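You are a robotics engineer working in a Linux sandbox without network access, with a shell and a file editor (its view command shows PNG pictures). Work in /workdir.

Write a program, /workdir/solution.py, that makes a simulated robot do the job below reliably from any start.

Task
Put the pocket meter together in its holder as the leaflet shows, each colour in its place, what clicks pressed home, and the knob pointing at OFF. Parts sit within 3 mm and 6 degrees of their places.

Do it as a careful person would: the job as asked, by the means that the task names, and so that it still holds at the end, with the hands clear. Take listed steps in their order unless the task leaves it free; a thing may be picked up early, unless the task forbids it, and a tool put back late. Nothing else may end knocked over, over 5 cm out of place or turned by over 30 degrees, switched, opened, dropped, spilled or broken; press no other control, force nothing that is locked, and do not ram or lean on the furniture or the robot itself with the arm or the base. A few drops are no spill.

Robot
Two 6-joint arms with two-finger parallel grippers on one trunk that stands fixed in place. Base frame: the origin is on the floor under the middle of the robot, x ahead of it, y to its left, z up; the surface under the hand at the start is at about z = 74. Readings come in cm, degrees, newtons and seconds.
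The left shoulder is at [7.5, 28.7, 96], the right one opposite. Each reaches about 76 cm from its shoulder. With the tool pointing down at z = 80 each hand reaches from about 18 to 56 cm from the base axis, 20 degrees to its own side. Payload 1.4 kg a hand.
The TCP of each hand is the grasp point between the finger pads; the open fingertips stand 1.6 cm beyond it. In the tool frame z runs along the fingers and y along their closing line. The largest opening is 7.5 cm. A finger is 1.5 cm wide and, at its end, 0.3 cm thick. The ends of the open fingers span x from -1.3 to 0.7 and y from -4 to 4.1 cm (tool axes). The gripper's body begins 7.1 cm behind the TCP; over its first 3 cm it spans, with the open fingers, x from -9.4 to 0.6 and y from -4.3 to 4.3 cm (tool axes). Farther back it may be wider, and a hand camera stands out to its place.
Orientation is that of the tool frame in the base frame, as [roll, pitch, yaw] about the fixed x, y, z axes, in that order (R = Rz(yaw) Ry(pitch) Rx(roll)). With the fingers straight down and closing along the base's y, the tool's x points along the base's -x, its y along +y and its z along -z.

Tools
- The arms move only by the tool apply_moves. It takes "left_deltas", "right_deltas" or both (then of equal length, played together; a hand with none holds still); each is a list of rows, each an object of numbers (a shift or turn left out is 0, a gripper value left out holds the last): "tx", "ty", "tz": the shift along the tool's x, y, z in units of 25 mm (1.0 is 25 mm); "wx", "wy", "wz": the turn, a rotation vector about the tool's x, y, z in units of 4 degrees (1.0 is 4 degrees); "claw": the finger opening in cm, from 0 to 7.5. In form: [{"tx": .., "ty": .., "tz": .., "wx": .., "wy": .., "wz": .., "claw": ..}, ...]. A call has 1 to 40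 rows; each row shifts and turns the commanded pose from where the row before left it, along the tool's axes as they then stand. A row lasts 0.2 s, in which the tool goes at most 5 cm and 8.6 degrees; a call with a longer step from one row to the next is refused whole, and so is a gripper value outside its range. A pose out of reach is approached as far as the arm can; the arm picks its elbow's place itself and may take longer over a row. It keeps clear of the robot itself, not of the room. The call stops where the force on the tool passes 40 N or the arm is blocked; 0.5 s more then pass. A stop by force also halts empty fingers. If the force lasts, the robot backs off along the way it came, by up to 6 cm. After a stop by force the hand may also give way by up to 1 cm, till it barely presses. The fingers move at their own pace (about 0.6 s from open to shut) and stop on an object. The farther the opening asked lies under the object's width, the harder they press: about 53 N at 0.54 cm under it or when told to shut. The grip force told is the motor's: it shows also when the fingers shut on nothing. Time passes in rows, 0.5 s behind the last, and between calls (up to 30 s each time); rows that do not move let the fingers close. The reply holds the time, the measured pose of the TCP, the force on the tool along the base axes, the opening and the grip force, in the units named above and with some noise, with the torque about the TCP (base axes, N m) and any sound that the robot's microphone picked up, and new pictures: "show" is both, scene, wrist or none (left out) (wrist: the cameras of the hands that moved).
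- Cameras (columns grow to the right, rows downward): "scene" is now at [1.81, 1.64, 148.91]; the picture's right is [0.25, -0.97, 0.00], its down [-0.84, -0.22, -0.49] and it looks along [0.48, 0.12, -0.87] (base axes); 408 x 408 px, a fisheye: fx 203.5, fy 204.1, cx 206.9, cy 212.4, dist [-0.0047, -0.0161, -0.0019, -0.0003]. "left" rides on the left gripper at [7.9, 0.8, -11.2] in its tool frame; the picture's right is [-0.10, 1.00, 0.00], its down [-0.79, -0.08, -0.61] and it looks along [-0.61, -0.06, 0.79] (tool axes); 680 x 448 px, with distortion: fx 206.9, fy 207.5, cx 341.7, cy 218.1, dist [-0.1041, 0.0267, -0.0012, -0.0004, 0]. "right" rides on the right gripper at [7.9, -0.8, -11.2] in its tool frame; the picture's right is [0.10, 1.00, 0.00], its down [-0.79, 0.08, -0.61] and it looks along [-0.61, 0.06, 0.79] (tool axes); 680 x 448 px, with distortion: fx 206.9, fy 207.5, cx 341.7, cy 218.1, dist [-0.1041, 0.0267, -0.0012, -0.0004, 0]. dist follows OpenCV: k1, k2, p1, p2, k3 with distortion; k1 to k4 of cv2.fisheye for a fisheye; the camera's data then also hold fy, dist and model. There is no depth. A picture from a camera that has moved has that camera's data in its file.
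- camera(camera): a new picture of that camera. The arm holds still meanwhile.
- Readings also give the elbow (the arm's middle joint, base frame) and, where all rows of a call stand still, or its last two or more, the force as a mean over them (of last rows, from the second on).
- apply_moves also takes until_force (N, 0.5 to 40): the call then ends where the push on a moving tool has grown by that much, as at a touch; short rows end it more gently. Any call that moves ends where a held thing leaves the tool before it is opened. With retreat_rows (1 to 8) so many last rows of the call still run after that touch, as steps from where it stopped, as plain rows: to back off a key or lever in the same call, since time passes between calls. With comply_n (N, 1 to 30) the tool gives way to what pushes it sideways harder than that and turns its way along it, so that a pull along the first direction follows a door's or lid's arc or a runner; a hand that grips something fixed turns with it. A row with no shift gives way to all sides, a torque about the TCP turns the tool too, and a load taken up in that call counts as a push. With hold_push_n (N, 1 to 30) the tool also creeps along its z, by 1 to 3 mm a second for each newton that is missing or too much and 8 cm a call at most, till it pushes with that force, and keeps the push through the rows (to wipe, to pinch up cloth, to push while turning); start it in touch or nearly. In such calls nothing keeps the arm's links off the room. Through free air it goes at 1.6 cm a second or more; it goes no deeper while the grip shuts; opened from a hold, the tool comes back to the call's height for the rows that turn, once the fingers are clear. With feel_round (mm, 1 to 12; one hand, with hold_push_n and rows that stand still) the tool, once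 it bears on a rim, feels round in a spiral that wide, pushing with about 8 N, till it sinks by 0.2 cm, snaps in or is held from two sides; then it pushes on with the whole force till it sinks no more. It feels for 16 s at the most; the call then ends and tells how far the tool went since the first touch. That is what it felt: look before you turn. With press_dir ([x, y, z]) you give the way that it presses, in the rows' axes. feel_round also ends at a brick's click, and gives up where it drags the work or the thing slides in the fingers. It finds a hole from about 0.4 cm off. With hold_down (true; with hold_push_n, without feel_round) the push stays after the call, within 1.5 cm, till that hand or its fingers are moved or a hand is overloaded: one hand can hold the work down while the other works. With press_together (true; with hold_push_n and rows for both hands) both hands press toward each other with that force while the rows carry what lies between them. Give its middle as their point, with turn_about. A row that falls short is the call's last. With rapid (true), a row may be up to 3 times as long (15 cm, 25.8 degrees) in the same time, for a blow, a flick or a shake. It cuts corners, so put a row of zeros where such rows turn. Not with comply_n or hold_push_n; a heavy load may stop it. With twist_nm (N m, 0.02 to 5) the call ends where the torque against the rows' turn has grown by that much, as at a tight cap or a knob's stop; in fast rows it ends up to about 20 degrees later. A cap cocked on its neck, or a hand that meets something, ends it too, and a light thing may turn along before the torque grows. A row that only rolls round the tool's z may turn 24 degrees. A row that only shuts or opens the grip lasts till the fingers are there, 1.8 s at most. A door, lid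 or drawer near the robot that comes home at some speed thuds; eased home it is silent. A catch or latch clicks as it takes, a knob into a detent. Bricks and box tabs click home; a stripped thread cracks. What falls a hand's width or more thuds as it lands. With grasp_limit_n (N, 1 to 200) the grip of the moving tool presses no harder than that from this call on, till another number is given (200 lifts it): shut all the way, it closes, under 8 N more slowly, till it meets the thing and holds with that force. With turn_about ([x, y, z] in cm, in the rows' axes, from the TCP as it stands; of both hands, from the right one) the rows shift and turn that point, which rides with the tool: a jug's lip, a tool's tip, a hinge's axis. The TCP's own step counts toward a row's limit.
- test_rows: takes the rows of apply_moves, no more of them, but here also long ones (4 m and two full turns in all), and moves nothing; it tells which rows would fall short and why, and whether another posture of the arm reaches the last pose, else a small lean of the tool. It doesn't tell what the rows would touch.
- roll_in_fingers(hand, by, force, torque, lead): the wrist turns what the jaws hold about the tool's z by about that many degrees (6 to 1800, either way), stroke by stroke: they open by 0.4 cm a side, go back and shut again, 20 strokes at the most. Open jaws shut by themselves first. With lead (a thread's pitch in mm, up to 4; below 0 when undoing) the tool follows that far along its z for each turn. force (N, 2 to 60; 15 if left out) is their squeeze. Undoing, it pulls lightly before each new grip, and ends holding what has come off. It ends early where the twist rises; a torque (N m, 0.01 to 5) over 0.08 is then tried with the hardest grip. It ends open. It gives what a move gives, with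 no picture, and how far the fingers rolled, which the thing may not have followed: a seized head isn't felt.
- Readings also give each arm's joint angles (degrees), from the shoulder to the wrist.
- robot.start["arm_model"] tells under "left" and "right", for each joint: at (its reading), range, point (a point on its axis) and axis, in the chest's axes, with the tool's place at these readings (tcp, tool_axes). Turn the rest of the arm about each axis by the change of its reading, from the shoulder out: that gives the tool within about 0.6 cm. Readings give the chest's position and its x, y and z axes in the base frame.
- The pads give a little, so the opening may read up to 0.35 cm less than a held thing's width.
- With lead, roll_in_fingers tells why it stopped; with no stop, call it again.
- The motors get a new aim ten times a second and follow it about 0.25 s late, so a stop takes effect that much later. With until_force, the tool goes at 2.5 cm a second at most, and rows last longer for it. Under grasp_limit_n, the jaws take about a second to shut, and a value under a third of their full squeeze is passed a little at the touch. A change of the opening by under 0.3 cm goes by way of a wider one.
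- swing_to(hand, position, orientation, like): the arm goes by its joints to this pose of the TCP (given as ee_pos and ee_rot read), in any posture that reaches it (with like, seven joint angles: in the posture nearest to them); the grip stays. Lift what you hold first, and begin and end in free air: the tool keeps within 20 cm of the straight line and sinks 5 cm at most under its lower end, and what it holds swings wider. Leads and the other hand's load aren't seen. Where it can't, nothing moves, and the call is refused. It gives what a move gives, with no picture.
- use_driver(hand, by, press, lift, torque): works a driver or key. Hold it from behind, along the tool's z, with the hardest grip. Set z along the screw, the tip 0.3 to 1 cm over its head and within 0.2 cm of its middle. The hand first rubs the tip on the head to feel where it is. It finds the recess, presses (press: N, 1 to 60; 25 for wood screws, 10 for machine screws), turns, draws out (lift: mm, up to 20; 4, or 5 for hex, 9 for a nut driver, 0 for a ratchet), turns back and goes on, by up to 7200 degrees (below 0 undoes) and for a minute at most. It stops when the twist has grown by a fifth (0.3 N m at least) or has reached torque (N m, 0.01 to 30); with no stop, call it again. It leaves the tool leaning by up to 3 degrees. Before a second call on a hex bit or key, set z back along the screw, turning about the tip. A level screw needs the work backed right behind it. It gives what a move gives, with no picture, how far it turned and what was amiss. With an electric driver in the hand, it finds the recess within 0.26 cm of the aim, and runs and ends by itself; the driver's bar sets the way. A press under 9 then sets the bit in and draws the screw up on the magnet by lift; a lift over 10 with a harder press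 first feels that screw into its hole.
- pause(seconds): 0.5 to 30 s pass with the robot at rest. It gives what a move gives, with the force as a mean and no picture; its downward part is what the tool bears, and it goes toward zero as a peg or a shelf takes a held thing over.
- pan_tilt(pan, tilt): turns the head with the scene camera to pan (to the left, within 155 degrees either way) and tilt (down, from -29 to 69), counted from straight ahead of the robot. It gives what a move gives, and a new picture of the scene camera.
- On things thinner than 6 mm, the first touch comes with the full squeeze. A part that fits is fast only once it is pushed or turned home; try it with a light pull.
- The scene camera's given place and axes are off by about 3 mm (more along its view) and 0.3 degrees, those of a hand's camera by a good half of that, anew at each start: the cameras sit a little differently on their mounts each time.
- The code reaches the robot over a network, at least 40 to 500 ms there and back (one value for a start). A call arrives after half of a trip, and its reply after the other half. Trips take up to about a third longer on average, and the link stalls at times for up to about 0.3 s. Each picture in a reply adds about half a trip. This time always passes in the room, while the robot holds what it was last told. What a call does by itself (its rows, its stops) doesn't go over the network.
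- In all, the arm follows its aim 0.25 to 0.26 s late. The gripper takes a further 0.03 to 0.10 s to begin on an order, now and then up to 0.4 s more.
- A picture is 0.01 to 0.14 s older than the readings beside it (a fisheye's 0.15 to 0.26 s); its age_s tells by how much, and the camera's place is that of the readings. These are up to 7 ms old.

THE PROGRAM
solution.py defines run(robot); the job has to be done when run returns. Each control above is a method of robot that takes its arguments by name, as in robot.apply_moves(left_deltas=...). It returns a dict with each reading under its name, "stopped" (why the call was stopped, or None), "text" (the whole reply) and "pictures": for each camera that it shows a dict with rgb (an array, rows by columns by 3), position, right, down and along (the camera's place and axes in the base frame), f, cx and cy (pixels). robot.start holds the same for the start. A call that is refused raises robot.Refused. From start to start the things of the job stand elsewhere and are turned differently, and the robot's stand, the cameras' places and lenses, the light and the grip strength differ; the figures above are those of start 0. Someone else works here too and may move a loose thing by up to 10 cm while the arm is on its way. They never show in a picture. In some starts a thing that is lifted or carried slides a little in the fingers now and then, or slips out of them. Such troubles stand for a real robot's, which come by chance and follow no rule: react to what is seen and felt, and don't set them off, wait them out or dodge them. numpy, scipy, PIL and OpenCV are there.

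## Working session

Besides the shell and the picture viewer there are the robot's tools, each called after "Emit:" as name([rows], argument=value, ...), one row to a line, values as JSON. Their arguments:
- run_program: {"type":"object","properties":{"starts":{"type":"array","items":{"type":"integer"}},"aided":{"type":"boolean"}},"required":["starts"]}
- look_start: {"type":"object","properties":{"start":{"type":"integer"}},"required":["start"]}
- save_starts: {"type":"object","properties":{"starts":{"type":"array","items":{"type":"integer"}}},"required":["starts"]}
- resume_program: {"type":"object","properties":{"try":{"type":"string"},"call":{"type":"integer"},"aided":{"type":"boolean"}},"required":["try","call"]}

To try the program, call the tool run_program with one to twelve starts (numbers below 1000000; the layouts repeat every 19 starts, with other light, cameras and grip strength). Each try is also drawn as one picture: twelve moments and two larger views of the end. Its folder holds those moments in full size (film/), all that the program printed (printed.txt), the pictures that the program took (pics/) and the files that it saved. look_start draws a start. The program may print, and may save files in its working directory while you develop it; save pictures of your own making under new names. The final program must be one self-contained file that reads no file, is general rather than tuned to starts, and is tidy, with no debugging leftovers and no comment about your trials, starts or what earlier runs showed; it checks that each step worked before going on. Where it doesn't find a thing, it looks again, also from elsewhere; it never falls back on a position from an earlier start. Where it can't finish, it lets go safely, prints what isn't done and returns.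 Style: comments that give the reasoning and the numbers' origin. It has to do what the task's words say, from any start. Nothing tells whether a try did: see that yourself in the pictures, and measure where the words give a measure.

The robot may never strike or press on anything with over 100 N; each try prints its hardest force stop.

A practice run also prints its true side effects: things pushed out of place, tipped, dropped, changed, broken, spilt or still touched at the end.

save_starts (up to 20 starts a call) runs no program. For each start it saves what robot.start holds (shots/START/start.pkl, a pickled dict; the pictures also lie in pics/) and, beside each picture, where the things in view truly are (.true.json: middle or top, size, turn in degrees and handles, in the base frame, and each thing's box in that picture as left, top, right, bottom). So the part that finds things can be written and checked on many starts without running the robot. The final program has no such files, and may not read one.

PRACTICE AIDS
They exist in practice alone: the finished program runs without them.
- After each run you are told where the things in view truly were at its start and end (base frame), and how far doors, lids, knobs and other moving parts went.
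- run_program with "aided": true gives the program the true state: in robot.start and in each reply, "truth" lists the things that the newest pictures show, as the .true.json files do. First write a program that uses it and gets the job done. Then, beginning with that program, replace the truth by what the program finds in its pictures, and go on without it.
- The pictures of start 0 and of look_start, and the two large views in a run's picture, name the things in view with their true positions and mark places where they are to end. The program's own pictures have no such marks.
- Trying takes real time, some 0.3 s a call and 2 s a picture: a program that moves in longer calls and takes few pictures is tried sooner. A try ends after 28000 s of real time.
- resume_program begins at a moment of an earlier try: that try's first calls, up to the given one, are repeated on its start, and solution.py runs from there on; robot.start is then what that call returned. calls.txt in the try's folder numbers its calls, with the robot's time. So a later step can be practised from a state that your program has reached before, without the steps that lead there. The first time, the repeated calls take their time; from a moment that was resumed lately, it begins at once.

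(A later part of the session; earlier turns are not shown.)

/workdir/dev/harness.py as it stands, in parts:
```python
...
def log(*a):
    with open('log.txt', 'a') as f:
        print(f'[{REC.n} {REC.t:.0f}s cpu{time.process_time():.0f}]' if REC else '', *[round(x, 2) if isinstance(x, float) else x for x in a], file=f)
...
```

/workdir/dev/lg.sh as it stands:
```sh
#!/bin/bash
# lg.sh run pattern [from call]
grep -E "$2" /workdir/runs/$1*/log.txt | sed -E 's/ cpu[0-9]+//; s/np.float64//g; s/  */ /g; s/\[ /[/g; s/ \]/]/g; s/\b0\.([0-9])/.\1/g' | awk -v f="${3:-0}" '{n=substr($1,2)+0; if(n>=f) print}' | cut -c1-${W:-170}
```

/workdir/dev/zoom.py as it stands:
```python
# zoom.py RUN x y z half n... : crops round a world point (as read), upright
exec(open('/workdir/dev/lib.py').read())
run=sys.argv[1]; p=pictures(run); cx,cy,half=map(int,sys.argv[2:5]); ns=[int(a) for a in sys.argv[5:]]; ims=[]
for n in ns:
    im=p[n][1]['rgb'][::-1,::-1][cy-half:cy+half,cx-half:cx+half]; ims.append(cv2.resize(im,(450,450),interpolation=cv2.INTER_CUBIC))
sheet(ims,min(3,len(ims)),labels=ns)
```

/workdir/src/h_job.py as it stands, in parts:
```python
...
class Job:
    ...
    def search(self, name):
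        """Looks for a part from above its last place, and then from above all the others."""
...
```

Emit:
run_program(starts=[172,154,155,158])

```text
start 172: the program ran to its end; ended at 622 s after 328 calls; force stops 0; side effects: none; picture: runs/026_start172/film.png
truly, at the start (base frame, cm): meter board middle [34.3, 15.0, 77.1], turned -107.0 degrees; display block middle [45.8, -17.9, 75.5], turned -96.0 degrees; switch rotor middle [36.4, -8.2, 75.5], turned -29.0 degrees; block battery middle [47.9, -8.1, 75.6], turned 68.0 degrees; white fuse middle [30.1, -9.8, 75.9], turned -96.0 degrees; orange fuse middle [30.5, -5.8, 75.9], turned -96.0 degrees; white button middle [40.6, -14.7, 75.5], turned 62.0 degrees; black button middle [26.3, -19.4, 75.5], turned 36.0 degrees; meter front shell middle [36.9, 23.3, 75.7], turned -107.0 degrees; range knob middle [32.5, -18.0, 75.9], turned -45.0 degrees; black socket collar middle [37.3, -14.1, 75.3], turned -175.0 degrees; red socket collar middle [28.0, -16.3, 75.3], turned 21.0 degrees; parts board middle [38.1, -12.6, 75.0], turned -96.0 degrees; meter back shell middle [43.5, 3.0, 75.8], turned -90.0 degrees; parts board middle [35.7, 19.3, 74.9], turned -107.0 degrees; folded grey t-shirt middle [41.9, -43.7, 76.9], turned -89.0 degrees
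truly, at the end (base frame, cm): meter board middle [43.4, 3.0, 77.9], turned -90.0 degrees; display block middle [47.7, 3.1, 77.5], turned -90.0 degrees; white button middle [50.0, 4.4, 78.3], turned 77.0 degrees; black button middle [50.0, 1.8, 78.3], turned 81.0 degrees; meter front shell middle [43.5, 3.0, 77.7], turned -90.0 degrees; range knob middle [44.1, 3.0, 79.0], turned -90.0 degrees; black socket collar middle [36.9, 4.3, 79.1], turned -160.0 degrees; red socket collar middle [36.9, 1.7, 79.1], turned 32.0 degrees; folded grey t-shirt middle [41.9, -43.7, 76.9], turned -89.0 degrees; folded grey t-shirt middle [42.6, -43.4, 74.9], turned -91.0 degrees; remote control middle [29.5, -65.5, 74.8], turned -88.0 degrees; mended tuner middle [45.3, -65.0, 74.9], turned -2.0 degrees; parts board middle [35.7, 19.3, 74.9], turned -107.0 degrees; battery pack middle [55.7, -68.0, 74.8], turned -94.0 degrees; parts board middle [38.1, -12.6, 75.0], turned -96.0 degrees
The meter is together, with the knob at OFF.

start 154: the program ran to its end; ended at 591 s after 295 calls; force stops 0; side effects: none; picture: runs/026_start154/film.png
truly, at the start (base frame, cm): meter board middle [31.8, 20.7, 77.1], turned -87.0 degrees; display block middle [41.6, -15.8, 76.1], turned 21.0 degrees; switch rotor middle [41.3, -3.0, 75.5], turned 38.0 degrees; block battery middle [46.0, -5.2, 75.6], turned -92.0 degrees; white fuse middle [29.5, -7.5, 75.9], turned -92.0 degrees; orange fuse middle [29.6, -3.5, 75.9], turned -92.0 degrees; white button middle [32.8, -18.2, 75.5], turned 70.0 degrees; black button middle [33.4, -6.3, 75.5], turned 87.0 degrees; meter front shell middle [31.4, 29.4, 75.7], turned -87.0 degrees; range knob middle [39.1, -9.1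, 75.9], turned -126.0 degrees; black socket collar middle [32.8, -13.5, 75.3], turned 59.0 degrees; red socket collar middle [34.1, -10.0, 75.3], turned -92.0 degrees; meter back shell middle [38.5, 8.0, 75.8], turned -90.0 degrees; parts board middle [37.6, -9.7, 75.0], turned -92.0 degrees; parts board middle [31.6, 25.2, 74.9], turned -87.0 degrees; pocket meter leaflet middle [63.7, 10.6, 87.3], turned -88.0 degrees
truly, at the end (base frame, cm): meter board middle [38.5, 8.0, 77.9], turned -90.0 degrees; display block middle [42.6, 7.9, 77.5], turned 90.0 degrees; white button middle [45.1, 9.2, 78.3], turned 101.0 degrees; black button middle [45.1, 6.6, 78.3], turned 117.0 degrees; meter front shell middle [38.5, 8.0, 77.7], turned -90.0 degrees; range knob middle [39.1, 8.0, 79.0], turned -91.0 degrees; black socket collar middle [31.9, 9.3, 79.1], turned 89.0 degrees; red socket collar middle [31.9, 6.7, 79.1], turned -81.0 degrees; folded grey t-shirt middle [36.9, -38.7, 76.9], turned -89.0 degrees; remote control middle [24.5, -60.5, 74.8], turned -88.0 degrees; folded grey t-shirt middle [37.6, -38.4, 74.9], turned -91.0 degrees; mended tuner middle [40.3, -60.0, 74.9], turned -2.0 degrees; parts board middle [31.6, 25.2, 74.9], turned -87.0 degrees; battery pack middle [50.7, -63.0, 74.8], turned -94.0 degrees
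The meter is together, with the knob at OFF.

start 155: the program ran to its end; ended at 416 s after 167 calls; force stops 0; side effects: none; picture: runs/026_start155/film.png
truly, at the start (base frame, cm): meter board middle [41.2, 27.0, 77.1], turned -104.0 degrees; display block middle [51.7, -11.2, 75.5], turned 10.0 degrees; switch rotor middle [51.0, -6.8, 75.5], turned 7.0 degrees; block battery middle [43.1, -0.4, 75.6], turned 59.0 degrees; white fuse middle [33.9, -1.8, 75.9], turned -88.0 degrees; orange fuse middle [33.8, 2.2, 75.9], turned -88.0 degrees; white button middle [33.6, -10.4, 75.5], turned -88.0 degrees; black button middle [33.5, -6.2, 75.5], turned -88.0 degrees; meter front shell middle [43.3, 35.4, 75.7], turned -104.0 degrees; range knob middle [44.4, -9.0, 76.0], turned -88.0 degrees; black socket collar middle [36.8, -10.5, 75.3], turned -164.0 degrees; red socket collar middle [51.9, 3.5, 75.3], turned 53.0 degrees; meter back shell middle [38.5, 13.0, 75.8], turned -90.0 degrees; folded grey t-shirt middle [36.9, -33.7, 76.9], turned -89.0 degrees; remote control middle [24.5, -55.5, 74.8], turned -88.0 degrees; folded grey t-shirt middle [37.6, -33.4, 74.9], turned -91.0 degrees
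truly, at the end (base frame, cm): meter board middle [39.1, 14.2, 78.4], turned -75.0 degrees; display block middle [51.7, -11.2, 75.5], turned 10.0 degrees; switch rotor middle [51.0, -6.8, 75.5], turned 7.0 degrees; block battery middle [35.4, 13.0, 75.7], turned -90.0 degrees; white fuse middle [35.4, 14.6, 78.0], turned -75.0 degrees; orange fuse middle [36.1, 12.1, 78.0], turned -75.0 degrees; white button middle [33.6, -10.4, 75.5], turned -88.0 degrees; black button middle [33.5, -6.2, 75.5], turned -88.0 degrees; meter front shell middle [43.3, 35.4, 75.7], turned -104.0 degrees; range knob middle [44.4, -8.9, 76.0], turned -88.0 degrees; black socket collar middle [36.8, -10.5, 75.3], turned -164.0 degrees; red socket collar middle [51.9, 3.5, 75.3], turned 53.0 degrees; remote control middle [24.5, -55.5, 74.8], turned -88.0 degrees; folded grey t-shirt middle [36.9, -33.7, 76.9], turned -89.0 degrees; mended tuner middle [40.4, -55.0, 74.9], turned -2.0 degrees; folded grey t-shirt middle [37.6, -33.4, 74.9], turned -91.0 degrees
Stopped at orange fuse: no arm can take it from where it lies.
Not in place: orange fuse, white button, black button, rotor, display, front shell, knob, black collar, red collar.

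start 158: the program ran to its end; ended at 435 s after 205 calls; force stops 0; side effects: none; picture: runs/026_start158/film.png
truly, at the start (base frame, cm): meter board middle [37.5, 27.3, 77.1], turned -102.0 degrees; display block middle [50.2, -7.5, 75.5], turned -82.0 degrees; switch rotor middle [37.7, -10.5, 75.5], turned 128.0 degrees; block battery middle [49.0, 1.7, 75.6], turned -82.0 degrees; white fuse middle [33.1, -3.2, 75.9], turned -82.0 degrees; orange fuse middle [32.6, 0.7, 75.9], turned -82.0 degrees; white button middle [42.3, -4.4, 75.5], turned -91.0 degrees; black button middle [45.5, -2.1, 75.5], turned -164.0 degrees; meter front shell middle [39.3, 35.8, 75.7], turned -102.0 degrees; range knob middle [44.2, -9.3, 76.0], turned -82.0 degrees; black socket collar middle [38.5, 3.5, 75.3], turned -33.0 degrees; red socket collar middle [38.1, -5.0, 75.3], turned -82.0 degrees; meter back shell middle [38.5, 13.0, 75.8], turned -90.0 degrees; parts board middle [41.5, -4.1, 75.0], turned -82.0 degrees; parts board middle [38.5, 31.7, 74.9], turned -102.0 degrees; folded grey t-shirt middle [36.9, -33.7, 76.9], turned -89.0 degrees
truly, at the end (base frame, cm): meter board middle [38.5, 12.9, 77.9], turned -90.0 degrees; display block middle [50.2, -7.5, 75.5], turned -82.0 degrees; switch rotor middle [37.7, -10.5, 75.5], turned 128.0 degrees; white fuse middle [35.1, 14.2, 77.5], turned -90.0 degrees; orange fuse middle [35.1, 11.6, 77.5], turned -90.0 degrees; black button middle [42.7, 14.1, 77.3], turned 50.0 degrees; meter front shell middle [39.3, 35.8, 75.7], turned -102.0 degrees; range knob middle [44.2, -9.3, 76.0], turned -82.0 degrees; black socket collar middle [38.5, 3.5, 75.3], turned -33.0 degrees; red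 socket collar middle [38.1, -5.0, 75.3], turned -82.0 degrees; remote control middle [24.5, -55.5, 74.8], turned -88.0 degrees; folded grey t-shirt middle [36.9, -33.7, 76.9], turned -89.0 degrees; mended tuner middle [40.3, -55.0, 74.9], turned -2.0 degrees; folded grey t-shirt middle [37.6, -33.4, 74.9], turned -91.0 degrees; parts board middle [38.5, 31.7, 74.9], turned -102.0 degrees; battery pack middle [50.7, -58.0, 74.8], turned -94.0 degrees
Stopped at black button: it is nowhere to be seen.
Not in place: black button, rotor, display, front shell, knob, black collar, red collar.
```

```bash
cd /workdir; export OMP_NUM_THREADS=1 OPENBLAS_NUM_THREADS=1; python dev/ins.py 026 2>&1 | cut -c1-330 | grep -E '^==|155@|158@|<|SLID'; W=200 dev/lg.sh 026_start155 'PLAN|INTERR|EXTRA|STOPPED|load|shut| in |press|height|SEAT|CAME|RESTORE|BACK|grip' 100 | head -60
```

```text
== battery
  155@16 l8 7m| 5m3l(-1.2,.1,2.7) p7(1.4) h4.0 p12(.1) p17(-4.1)* S.87/.86(-.3,.3,.6;-0,0)
  158@16 l16 4m| 6m3l(-.6,-.6,3.2) p7(-.8)* S.75/.77(-.4,.5,2.2;0,2)
== board
  155@43 l8 5m| 4m2l(-1.0,-.1,-1.0) h.2 S.82/.81(-.7,-.6,.6;-0,0)
  158@38 l8 8m| 5m3l(-.4,-.4,-.9) h.4 S.61/.61(-.4,-.2,1.2;0,1)
== white fuse
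  155@62 l8 4m| 7m3l(-.9,.4,1.3) p7(-2.2)* S.83/.81(-.2,.3,-.6;-0,1)
  158@62 l8 6m| 5m3l(-.4,-.1,3.1) p7(-.3)* S.63/.61(.3,.0,.4;-0,-0)
== orange fuse
  155@85 l8 4m| 4m2l(-.6,.3,.8) p7(-.6) h.8 p12(-3.2) p17(-4.2) p3(-.7) p17(-4.1) p3(-2.0) p17(-4.1) p22(-5.2) S.78/.79(-.3,-.1,-.5;-0,1)
  155@114 l24 3m| p7(-2.6) p12(-3.5) <INTERRUPTED orange fuse a pose was out of reach> p7(-3.7) p12(-3.8) p17(-3.8) p3(-3.4) p17(-5.4) p3(-5.5) p17(-5.5) p22(-5.5) S.08/.21(.1,1.0,1.6;-1,-1) <NOT SEATED orange fuse>
  155@138 l16
  155@144 l8
  155@158 l8
  155@163 l8
  158@85 l8 3m| 5m3l(-.0,.7,1.5) p7(-2.1)* S.58/.61(-.3,-.2,-.4;-0,1)
== white button
  154@105 l24 6m| SLID 8m3l(-.4,-.4,-1.9)* S.93/.96(-.8,.3,.8;-0,0)
  158@105 l16 7m| SLID 5m3l(-1.3,.3,-1.5)* S.75/.83(-1.4,.6,1.6;1,-0)
== black button
  158@128 l16 4m| SLID 6m3l(-1.1,.3,.8) p7(-.2) h1.9 p12(-1.3) p17(-9.4) p22(-1.5) S.13/.14(-.4,.1,-3.3;-1,-1) <NOT SEATED black button>
  158@154 l8
  158@156 l8 4m| p7(-5.6) p12(-6.7) p17(-7.6) p22(-8.9) S.17/.25(-.6,-.3,-1.8;-0,-1) <NOT SEATED black button>
  158@172 l8 5m|
  158@181 l8 3m|
  158@188 l16
== rotor
== display
== front shell
== knob
== black collar
== red collar
== battery relay
[100 207s] press7 [-.07 .09 -.06 .28 .38 -.24] [.0, -.9, 8.2] .52 False
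[101 207s] load .51 [-0. 0. -0. 0. .03 .01] .53 [-0. .01 .01 .04 .19 -.89] 
[101 207s] height .08
[102 210s] press12 [-.07 .1 -.32 .32 .46 -.21] [1.4, -1.0, 14.6] .52 False
[103 212s] press17 [-.12 .13 -.42 .38 .55 -.21] [.5, .2, 17.8] .52 False
[105 215s] press3 [.4 .16 -.07 .44 -.49 -.04] [-6.5, -.2, 1.9] .52 False
[106 217s] press17 [.13 .17 -.41 .35 .1 .1] [-.7, -.4, 18.4] .52 False
[108 220s] press3 [-.45 -.06 -.2 -0. 1.26 -.37] [6.5, .0, 5.6] .52 False
[109 222s] press17 [-.23 .03 -.41 .37 .72 -.31] [.9, .0, 15.8] .52 False
[110 223s] press22 [-.21 .05 -.52 .43 .66 -.29] [-1.0, -.5, 22.3] .52 False
[114 228s] SEAT orange fuse False .78 97 [-.02 -.01 -.01 0. -.02 .01] .79 [-.03 -.01 -.05 -.18 .8 .11]
[114 228s] PLAN orange fuse True ('left', (3.5), 'yaw', 0, 0, 'lean', 24, 1.0, -.1, array([35.6, 11.8, 77.2]))
[120 240s] shut .51 .6 26.1
[121 240s] grip slip [-.11 -0. -.03 0. -.29 0.] fit [-.01 0. -0. .01 .02 .01] dz [-.01 .04 -0. .22 0. .06]
[122 243s] press7 [-.21 .02 -.26 .19 .63 -.11] [.5, -.4, 6.5] .51 False
[123 245s] press12 [-.3 .02 -.35 .09 .82 -.08] [-.2, -.5, 11.4] .51 False
[124 246s] EXTRA {'left hand out of reach, approached as far as the arm can': "row 2 (row 2: the arm would meet the robot's body; short by .5 cm and 1.0 degrees)"}
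[124 246s] INTERRUPTED orange fuse a pose was out of reach
[125 247s] EXTRA {'left hand out of reach, approached as far as the arm can': "row 1 (row 1: the arm would meet the robot's body; short by 1.0 cm and 2.0 degrees)"}
[125 247s] press7 [-.31 .02 -.37 .17 .85 -.09] [.3, -1.1, 12.4] .51 False
[126 248s] EXTRA {'left hand out of reach, approached as far as the arm can': "row 1 (row 1: the arm would meet the robot's body; short by 1.4 cm and 3.0 degrees)"}
[126 248s] press12 [-.32 .02 -.38 .17 .86 -.09] [1.5, -.4, 11.6] .51 False
[127 249s] EXTRA {'left hand out of reach, approached as far as the arm can': "row 1 (row 1: the arm would meet the robot's body; short by 1.8 cm and 3.0 degrees)"}
[127 249s] press17 [-.32 .02 -.38 .17 .86 -.09] [.3, -.5, 13.6] .51 False
[129 252s] press3 [.03 .12 -.34 .44 .25 .07] [-6.3, .4, 14.7] .51 False
[130 253s] EXTRA {'left hand out of reach, approached as far as the arm can': "row 3 (row 3: the arm would meet the robot's body; short by 2.7 cm and 5.0 degrees)"}
[130 253s] press17 [-.2 .02 -.54 .09 .86 .06] [-3.4, -1.0, 21.5] .51 False
[132 255s] EXTRA {'left hand out of reach, approached as far as the arm can': "row 1 (row 1: the arm would meet the robot's body; short by 1.8 cm and 4.0 degrees)"}
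[132 255s] press3 [-.21 .03 -.55 .1 .88 .05] [-3.7, .2, 22.1] .51 False
[133 256s] EXTRA {'left hand out of reach, approached as far as the arm can': "row 1 (row 1: the arm would meet the robot's body; short by 2.0 cm and 4.0 degrees)"}
[133 256s] press17 [-.21 .03 -.55 .11 .88 .05] [-4.7, -.5, 21.7] .51 False
[134 257s] EXTRA {'left hand out of reach, approached as far as the arm can': "row 1 (row 1: the arm would meet the robot's body; short by 2.3 cm and 4.0 degrees)"}
[134 257s] press22 [-.21 .03 -.55 .11 .88 .05] [-3.9, -.3, 21.0] .51 False
[138 262s] SEAT orange fuse False .08 70 [0. 0. 0. -0. .01 .08] .21 [.01 .1 .16 -.61 -1.48 1.81]
[138 262s] NOT SEATED orange fuse
[138 262s] PLAN orange fuse True ('left', (.9), 'yaw', 1, 1, 'lean', 16, 1.0, 0, array([35.6, 12. , 77.4]))
[144 282s] PLAN orange fuse True ('left', (21.7), 'yaw', 302, 0, 'lean', 8, 1.0, -.1, array([35.6, 11.9, 77.2]))
[158 348s] PLAN orange fuse True ('left', (21.7), 'yaw', 302, 0, 'lean', 8, 1.0, -.1, array([35.6, 11.9, 77.2]))
[163 382s] PLAN orange fuse True ('left', (23.1), 'yaw', 60, 0, 'lean', 8, 1.0, -.1, array([35.6, 11.9, 77.2]))
```

```bash
cd /workdir; export OMP_NUM_THREADS=1 OPENBLAS_NUM_THREADS=1; W=200 dev/lg.sh 026_start158 'PLAN|INTERR|EXTRA|STOPPED|load|shut| in |press|height|SEAT|CAME|RESTORE|BACK|grip|trimmed|look' 105 | head -56; python dev/zoom.py 026_start158 340 262 50 135 138 141 145 149 154
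```

```text
[105 220s] look left doubt 1.73 score .71 off [-0. -.01 -0. -.04 -.03 .03] {'board': (.55, 438)}
[105 220s] SEAT orange fuse True .58 94 [-.02 -.01 -.01 0. -0. -.12] .61 [-.03 -.02 -.04 -.25 1.08 -.16]
[105 220s] PLAN white button True ('left', (.1), 'yaw', 315, 345, 'lean', 16, 1.0, 0, array([45.6, 14.5, 77.7]))
[107 227s] look left doubt 3.89 score .81 off [-0. .17 -.16 .57 -.07 -0.] {'knob': (.54, 125)}
[109 231s] look left doubt 2.09 score .78 off [.03 .06 -.07 -.09 -.07 -.06] {'holder': (.51, 43), 'knob': (.34, 56), 'white button': (.29, 88)}
[114 242s] trimmed [-.01 .04 -.09 -.22 .12 -.16]
[115 244s] shut 1.02 1.08 33.2
[116 244s] look left doubt 1.23 score .81 off [-.03 -.03 0. -.02 .07 -.05] {'holder': (.42, 33), 'knob': (.47, 28)}
[116 244s] grip slip [-.04 -0. -.08 -0. .08 0.] fit [-0. -0. -0. -.03 -0. .01] dz [-.02 -.01 0. -.16 .21 -.05]
[119 250s] look left doubt 3.72 score .73 off [-.1 -.09 .06 -.11 -.19 -.03] {'orange fuse': (.41, 55)}
[119 250s] load .37 [-.01 0. -0. 0. .04 -.01] .56 [-.03 -0. -.07 .02 .01 -.21] SLID
[121 254s] look left doubt 1.75 score .73 off [.01 -.06 0. -.01 .02 .01] {'front shell': (.46, 25), 'white fuse': (.44, 69)}
[121 254s] load .71 [-.01 0. -0. -0. .01 .01] .76 [-.05 -0. .06 0. -.1 -0.] 
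[123 256s] look left doubt 1.15 score .73 off [0. -0. 0. -.03 .02 -.02] {'front shell': (.5, 27), 'white fuse': (.44, 71)}
[123 256s] load .71 [-0. 0. -0. -0. -.01 .01] .73 [-.06 -0. .09 -.02 -.13 .22] 
[124 260s] EXTRA {'heard': 'snap'}
[124 260s] in [-.13 .03 -.15 .19 .63 .35] [-3.2, 1.6, 3.9] 1.02 True
[128 265s] look left doubt 1.65 score .75 off [.01 .02 -.03 -.02 .1 -.01] {'orange fuse': (.51, 81)}
[128 265s] SEAT white button True .75 83 [-.01 .01 0. -.01 -.01 -0.] .83 [-.14 .06 .16 .61 -.11 -.05]
[128 265s] PLAN black button True ('left', (.1), 'yaw', 315, 330, 'lean', 16, 1.0, 0, array([45.6, 11.9, 77.7]))
[130 270s] look left doubt 3.81 score .88 off [-.03 .16 -.1 .29 -.11 .08] {'display': (.43, 139)}
[132 275s] look left doubt 2.13 score .81 off [.01 -.01 -.02 -.01 .07 -.01] {'display': (.53, 131), 'black collar': (.47, 164)}
[134 280s] trimmed [.09 .02 -.07 -.11 -.29 .26]
[135 282s] shut 1.01 1.08 29.7
[136 282s] look left doubt 1.25 score .82 off [-.01 .02 -.03 .04 .01 -.11] {'black collar': (.49, 185)}
[136 282s] grip slip [.04 -0. -.12 0. .36 -0.] fit [.02 0. 0. .01 -.06 -0.] dz [.02 .07 -.03 .02 -.06 -.11]
[139 289s] look left doubt 3.66 score .74 off [-.06 -.05 .04 -.11 .03 -.04] {'white fuse': (.55, 49), 'orange fuse': (.52, 84)}
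[139 289s] load .57 [-0. -0. -0. -.01 -0. .01] .82 [-.24 -.01 .32 -.04 -.47 .53] SLID
[141 292s] look left doubt 1.66 score .75 off [-.03 -.05 .02 .02 -.02 -.12] {'white fuse': (.46, 63), 'orange fuse': (.52, 107)}
[141 292s] load .64 [.01 0. 0. -0. -.02 .01] .62 [.01 -0. .02 -.02 -.04 .22] 
[144 297s] look left doubt 1.14 score .73 off [0. -.01 0. -.02 0. -.01] {'white fuse': (.4, 61), 'orange fuse': (.51, 108)}
[144 297s] load .69 [0. -0. 0. -0. -.02 0.] .7 [-.05 -.01 .08 -.04 -.21 .34] 
[145 301s] in [-.11 .03 .08 .41 .09 -.3] [-4.5, 1.5, 6.0] 1.01 False
[146 303s] press7 [-.17 .02 -.02 .41 .27 -.33] [.5, .5, 9.4] 1.01 False
[147 303s] look left doubt 6.66 score .74 off [.14 -.04 .04 -.06 -.37 .04] {'white fuse': (.45, 71)}
[147 303s] load .51 [0. 0. 0. 0. -0. -0.] .51 [-0. 0. .01 .02 .01 -.19] 
[147 303s] height .19
[148 307s] press12 [-.22 .02 -.13 .38 .42 -.33] [-.8, .1, 13.9] 1.01 False
[149 309s] press17 [-.67 .23 -.94 .95 1.6 -.33] [-.1, .0, 18.1] 1.01 False
[150 311s] press22 [-.77 .27 -1.05 1.02 1.85 -.24] [-.8, -.2, 21.8] 1.01 False
[154 317s] look left doubt 2.01 score .7 off [-.04 -0. -.03 .06 -.11 .01] {'white fuse': (.53, 72), 'orange fuse': (.5, 90), 'black button': (.14, 57)}
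[154 317s] SEAT black button False .13 59 [-0. -0. -0. 0. -0. -0.] .14 [-.04 .01 -.33 -1.38 -.95 -.2]
[154 317s] NOT SEATED black button
[154 317s] PLAN black button True ('left', (.1), 'yaw', 330, 330, 'lean', 8, 1.0, 0, array([45.6, 11.9, 77.3]))
[156 322s] look left doubt 2.67 score .69 off [-.02 -.06 .02 .05 -.04 -.05] {'white fuse': (.51, 80), 'orange fuse': (.48, 95), 'black button': (.55, 44)}
[156 322s] PLAN black button True ('left', (1.5), 'yaw', 329, 344, 'lean', 8, 1.0, 0, array([45.4, 12. , 77.3]))
[158 326s] look left doubt 2.35 score .72 off [.03 -.02 -.03 -.15 -.03 -.01] {'front shell': (.34, 10), 'white fuse': (.37, 88), 'orange fuse': (.54, 105), 'black button': (.4, 41)}
[160 329s] look left doubt 1.77 score .72 off [.02 .1 .02 .04 -.02 .23] {'white fuse': (.41, 83), 'orange fuse': (.43, 112), 'black button': (.39, 50)}
[162 335s] trimmed [-.01 .01 -.03 -.37 .06 .11]
[163 337s] shut .84 1.08 31.6
[164 337s] look left doubt 1.42 score .69 off [-.04 0. .02 .01 -.26 -.06] {'white fuse': (.39, 118), 'orange fuse': (.46, 118)}
[164 337s] grip slip [0. -0. .08 -0. .17 0.] fit [-.01 0. -0. 0. -.01 0.] dz [.01 .03 .03 -.15 -.15 -.06]
[165 340s] press7 [-.29 -.12 -.56 10.08 -5.76 -7.28] [-1.7, 2.5, 9.0] .83 False
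[166 342s] press12 [-.33 -.15 -.67 9.98 -5.66 -7.2] [-.3, -.5, 12.7] .83 False
[167 344s] press17 [-.37 -.12 -.76 10.07 -5.53 -7.22] [.8, -.4, 16.8] .83 False
[168 346s] press22 [-.43 -.14 -.89 10.07 -5.25 -7.16] [-2.3, 1.1, 22.1] .84 FalseTraceback (most recent call last):
  File "/workdir/dev/zoom.py", line 5, in <module>
    im=p[n][1]['rgb'][::-1,::-1][cy-half:cy+half,cx-half:cx+half]; ims.append(cv2.resize(im,(450,450),interpolation=cv2.INTER_CUBIC))
       ~^^^
KeyError: 135
```

```bash
cd /workdir; export OMP_NUM_THREADS=1 OPENBLAS_NUM_THREADS=1; python dev/zoom.py 026_start158 340 262 42 136 139 141 144 147 154
```

```text
(no output)
```

View /tmp/a.png

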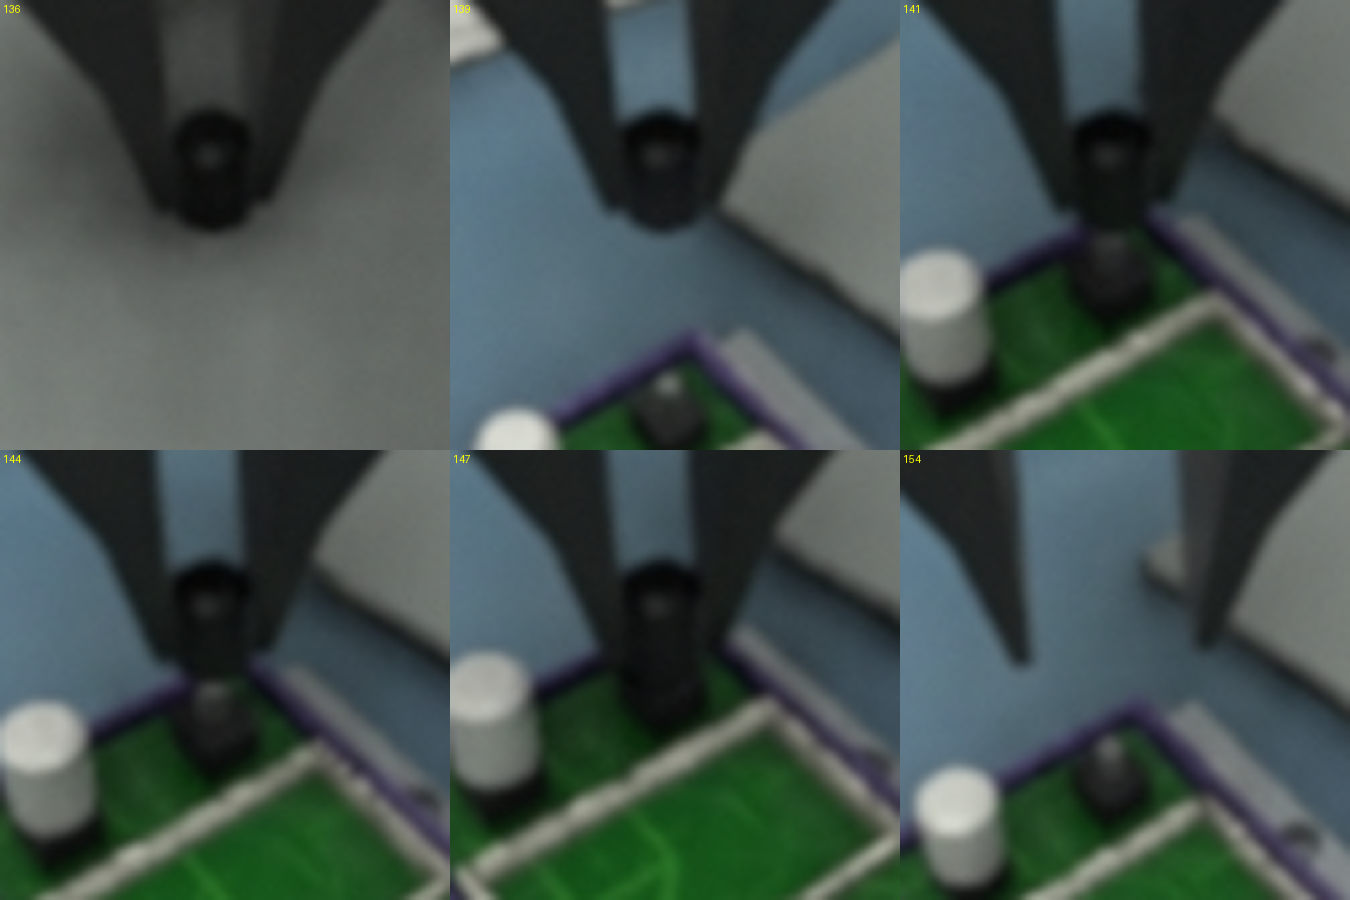

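```bash
cd /workdir; python - <<'EOF'
import glob,re
for d in sorted(glob.glob('runs/0[12]*_start*')):
    try: L=open(d+'/log.txt').read().splitlines()
    except: continue
    part=lean=None
    for l in L:
        m=re.search(r"PLAN (.*?) (True|False).*'lean', (-?\d+)",l)
        if m: part,lean=m[1],m[3]
        if 'SLID' in l:
            s=re.sub(r' +',' ',l).replace('[ ','[').replace(' ]',']'); s=re.sub(r'\b0\.(\d)',r'.\1',s)
            m=re.match(r'\[(\d+) .*?\] +load (\S+) \[.*?\] (\S+) (\[.*?\])',s)
            print(d[5:].replace('_start','/'),m[1],part,lean,m[2],m[3],m[4])
EOF
```

```text
017/20 47 battery 8 .23 .63 [-.01 .01 .26 .3 -1.64 .87]
017/20 203 white button 24 .47 .76 [.01 0. -.19 -.01 .09 .11]
017/20 483 red collar 16 .59 .75 [-.17 -0. .05 -.01 .1 .11]
017/33 41 battery 16 .4 .67 [-.01 -0. .17 -.01 -2.19 .53]
017/33 143 white fuse -12 .58 .75 [.15 0. -.29 0. -.65 1.5]
018/23 32 battery 8 .26 .85 [.28 .01 -.06 .09 -.48 -.38]
018/23 117 white fuse -12 .55 .72 [.13 0. -.25 0. -.66 1.63]
018/27 45 battery 30 .57 .74 [.01 -.01 -.14 -.19 -17.16 -.25]
018/33 54 battery 16 .14 .51 [-.01 -.01 .41 -.29 -5.17 -.41]
018/33 77 battery 16 .34 .47 [-.48 -.01 -.49 -.04 -19.92 -.17]
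018/33 126 battery 16 .29 .68 [.01 -0. -.5 -.15 -13.51 .27]
019/23 69 white fuse -12 .58 .7 [.17 0. -.27 -0. -.69 2.07]
020/122 39 battery 30 .5 .64 [0. 0. -.13 .01 -15.82 -.34]
020/122 87 battery 30 .51 .72 [0. -.01 -.06 -.01 -9.25 .83]
020/122 202 white button 30 .64 .78 [-.11 -0. .15 -0. .05 -.11]
020/128 40 battery 16 .47 .58 [-.01 -.02 -.33 -.34 -4.75 -1.19]
020/131 110 white fuse 16 .43 .55 [-.03 -.01 -.05 -.02 .11 .73]
022/122 570 orange fuse 30 .36 .46 [.13 -0. -.26 -.07 -2.76 -1.96]
024/137 255 knob 8 .62 .77 [.07 0. -.23 -.04 -1.96 .1]
024/138 348 red collar 24 .63 .84 [-.23 -0. .12 -.03 .8 .59]
025/165 36 battery 41 .35 .56 [-0. -0. -.14 -.02 -1.43 2.53]
025/165 126 white button 24 .17 .65 [-.03 .01 -.18 .06 .14 -.9]
026/154 118 white button 24 .32 .78 [-.09 -0. -.01 .01 -.03 -.28]
026/158 119 white button 16 .37 .56 [-.03 -0. -.07 .02 .01 -.21]
026/158 139 black button 16 .57 .82 [-.24 -.01 .32 -.04 -.47 .53]
```

```bash
cd /workdir; export OMP_NUM_THREADS=1 OPENBLAS_NUM_THREADS=1; python - <<'EOF'
import glob,re,collections
T=collections.defaultdict(list)
for d in sorted(glob.glob('runs/0[12]*_start*')):
    if int(d[5:8])<17: continue
    try: L=open(d+'/log.txt').read().splitlines()
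    except: continue
    part=None; cur=[]
    def flush():
        global cur
        if cur: T[part.split()[-1]].append(d[6:8]+'/'+d.split('start')[1]+':'+' '.join(cur))
        cur=[]
    for l in L:
        m=re.search(r"PLAN (.*?) (True|False).*'lean', (-?\d+)",l)
        if m: flush(); part,final=m[1],m[2]=='True'
        m=re.search(r"\] +(in|press\d+) \[(.*?)\].* (True|False)",l)
        if m and final:
            if m[1]=='in': flush()
            cur.append(m[1].replace('press','p')+'%.0f'%(10*float(m[2].split()[2]))+'*'*(m[3]=='True') if 0 else f"{m[1].replace('press','p')}({10*float(m[2].split()[2]):.1f})"+'*'*(m[3]=='True'))
    flush()
for k in ('button','collar','knob','shell','fuse'):
    v=T[k]; c=collections.Counter(re.sub(r'\(.*?\)','',x.split(':')[1]) for x in v); print(k,dict(c))
    for x in v:
        if '*' not in x and k!='fuse': print('    ',x)
    print('  in z of snapped:',sorted(float(re.search(r'in\((.*?)\)',x)[1]) for x in v if '*' in x and 'in(' in x)[::3], max(float(re.search(r'in\((.*?)\)',x)[1]) for x in v if '*' in x and 'in(' in x))
EOF
```

```text
button {'in*': 21, 'in p7 p12 p17': 1, 'in p7 p12 p17 p22': 1, 'p7 p12 p17 p22': 1}
     17/20:in(3.0) p7(1.4) p12(0.2) p17(-2.2)
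     26/158:in(0.8) p7(-0.2) p12(-1.3) p17(-9.4) p22(-10.5)
     26/158:p7(-5.6) p12(-6.7) p17(-7.6) p22(-8.9)
  in z of snapped: [-2.7, -2.5, -2.4, -2.2, -2.0, -1.7, -1.1] -0.5
collar {'in*': 21, 'in p7 p12': 1, 'in p7 p12 p17': 1, 'in p7*': 1}
     17/20:in(3.8) p7(2.9) p12(1.9)
     17/20:in(-2.3) p7(-3.4) p12(-4.1) p17(-5.0)
  in z of snapped: [-2.6, -2.3, -2.2, -1.9, -1.8, -1.6, -1.4, -1.0] -1.0
knob {'in*': 9, 'in p7*': 1}
  in z of snapped: [-2.5, -1.9, -1.3, 1.8] 1.8
shell {'in p7*': 5, 'in*': 5}
  in z of snapped: [-1.9, -0.8, 0.1, 0.5] 0.5
fuse {'in p7 p12*': 12, 'in p7*': 11, 'in p7 p12 p17': 7, 'in': 38, 'in p7': 15, 'in p7 p12 p17 p24': 4, 'in p7 p12': 2, 'in p7 p12 p17 p22': 3, 'p7*': 3, 'p7 p12 p17 p22': 1, 'in p7 p12 p17 p3 p17 p3 p17*': 2, 'in p7 p12 p17 p3 p17 p3 p17 p22': 2, 'p7 p12 p7 p12 p17 p3 p17 p3 p17 p22': 1}
  in z of snapped: [-0.0, 0.3, 0.8, 1.0, 1.1, 1.3, 1.5, 1.9, 3.1] 3.1
```

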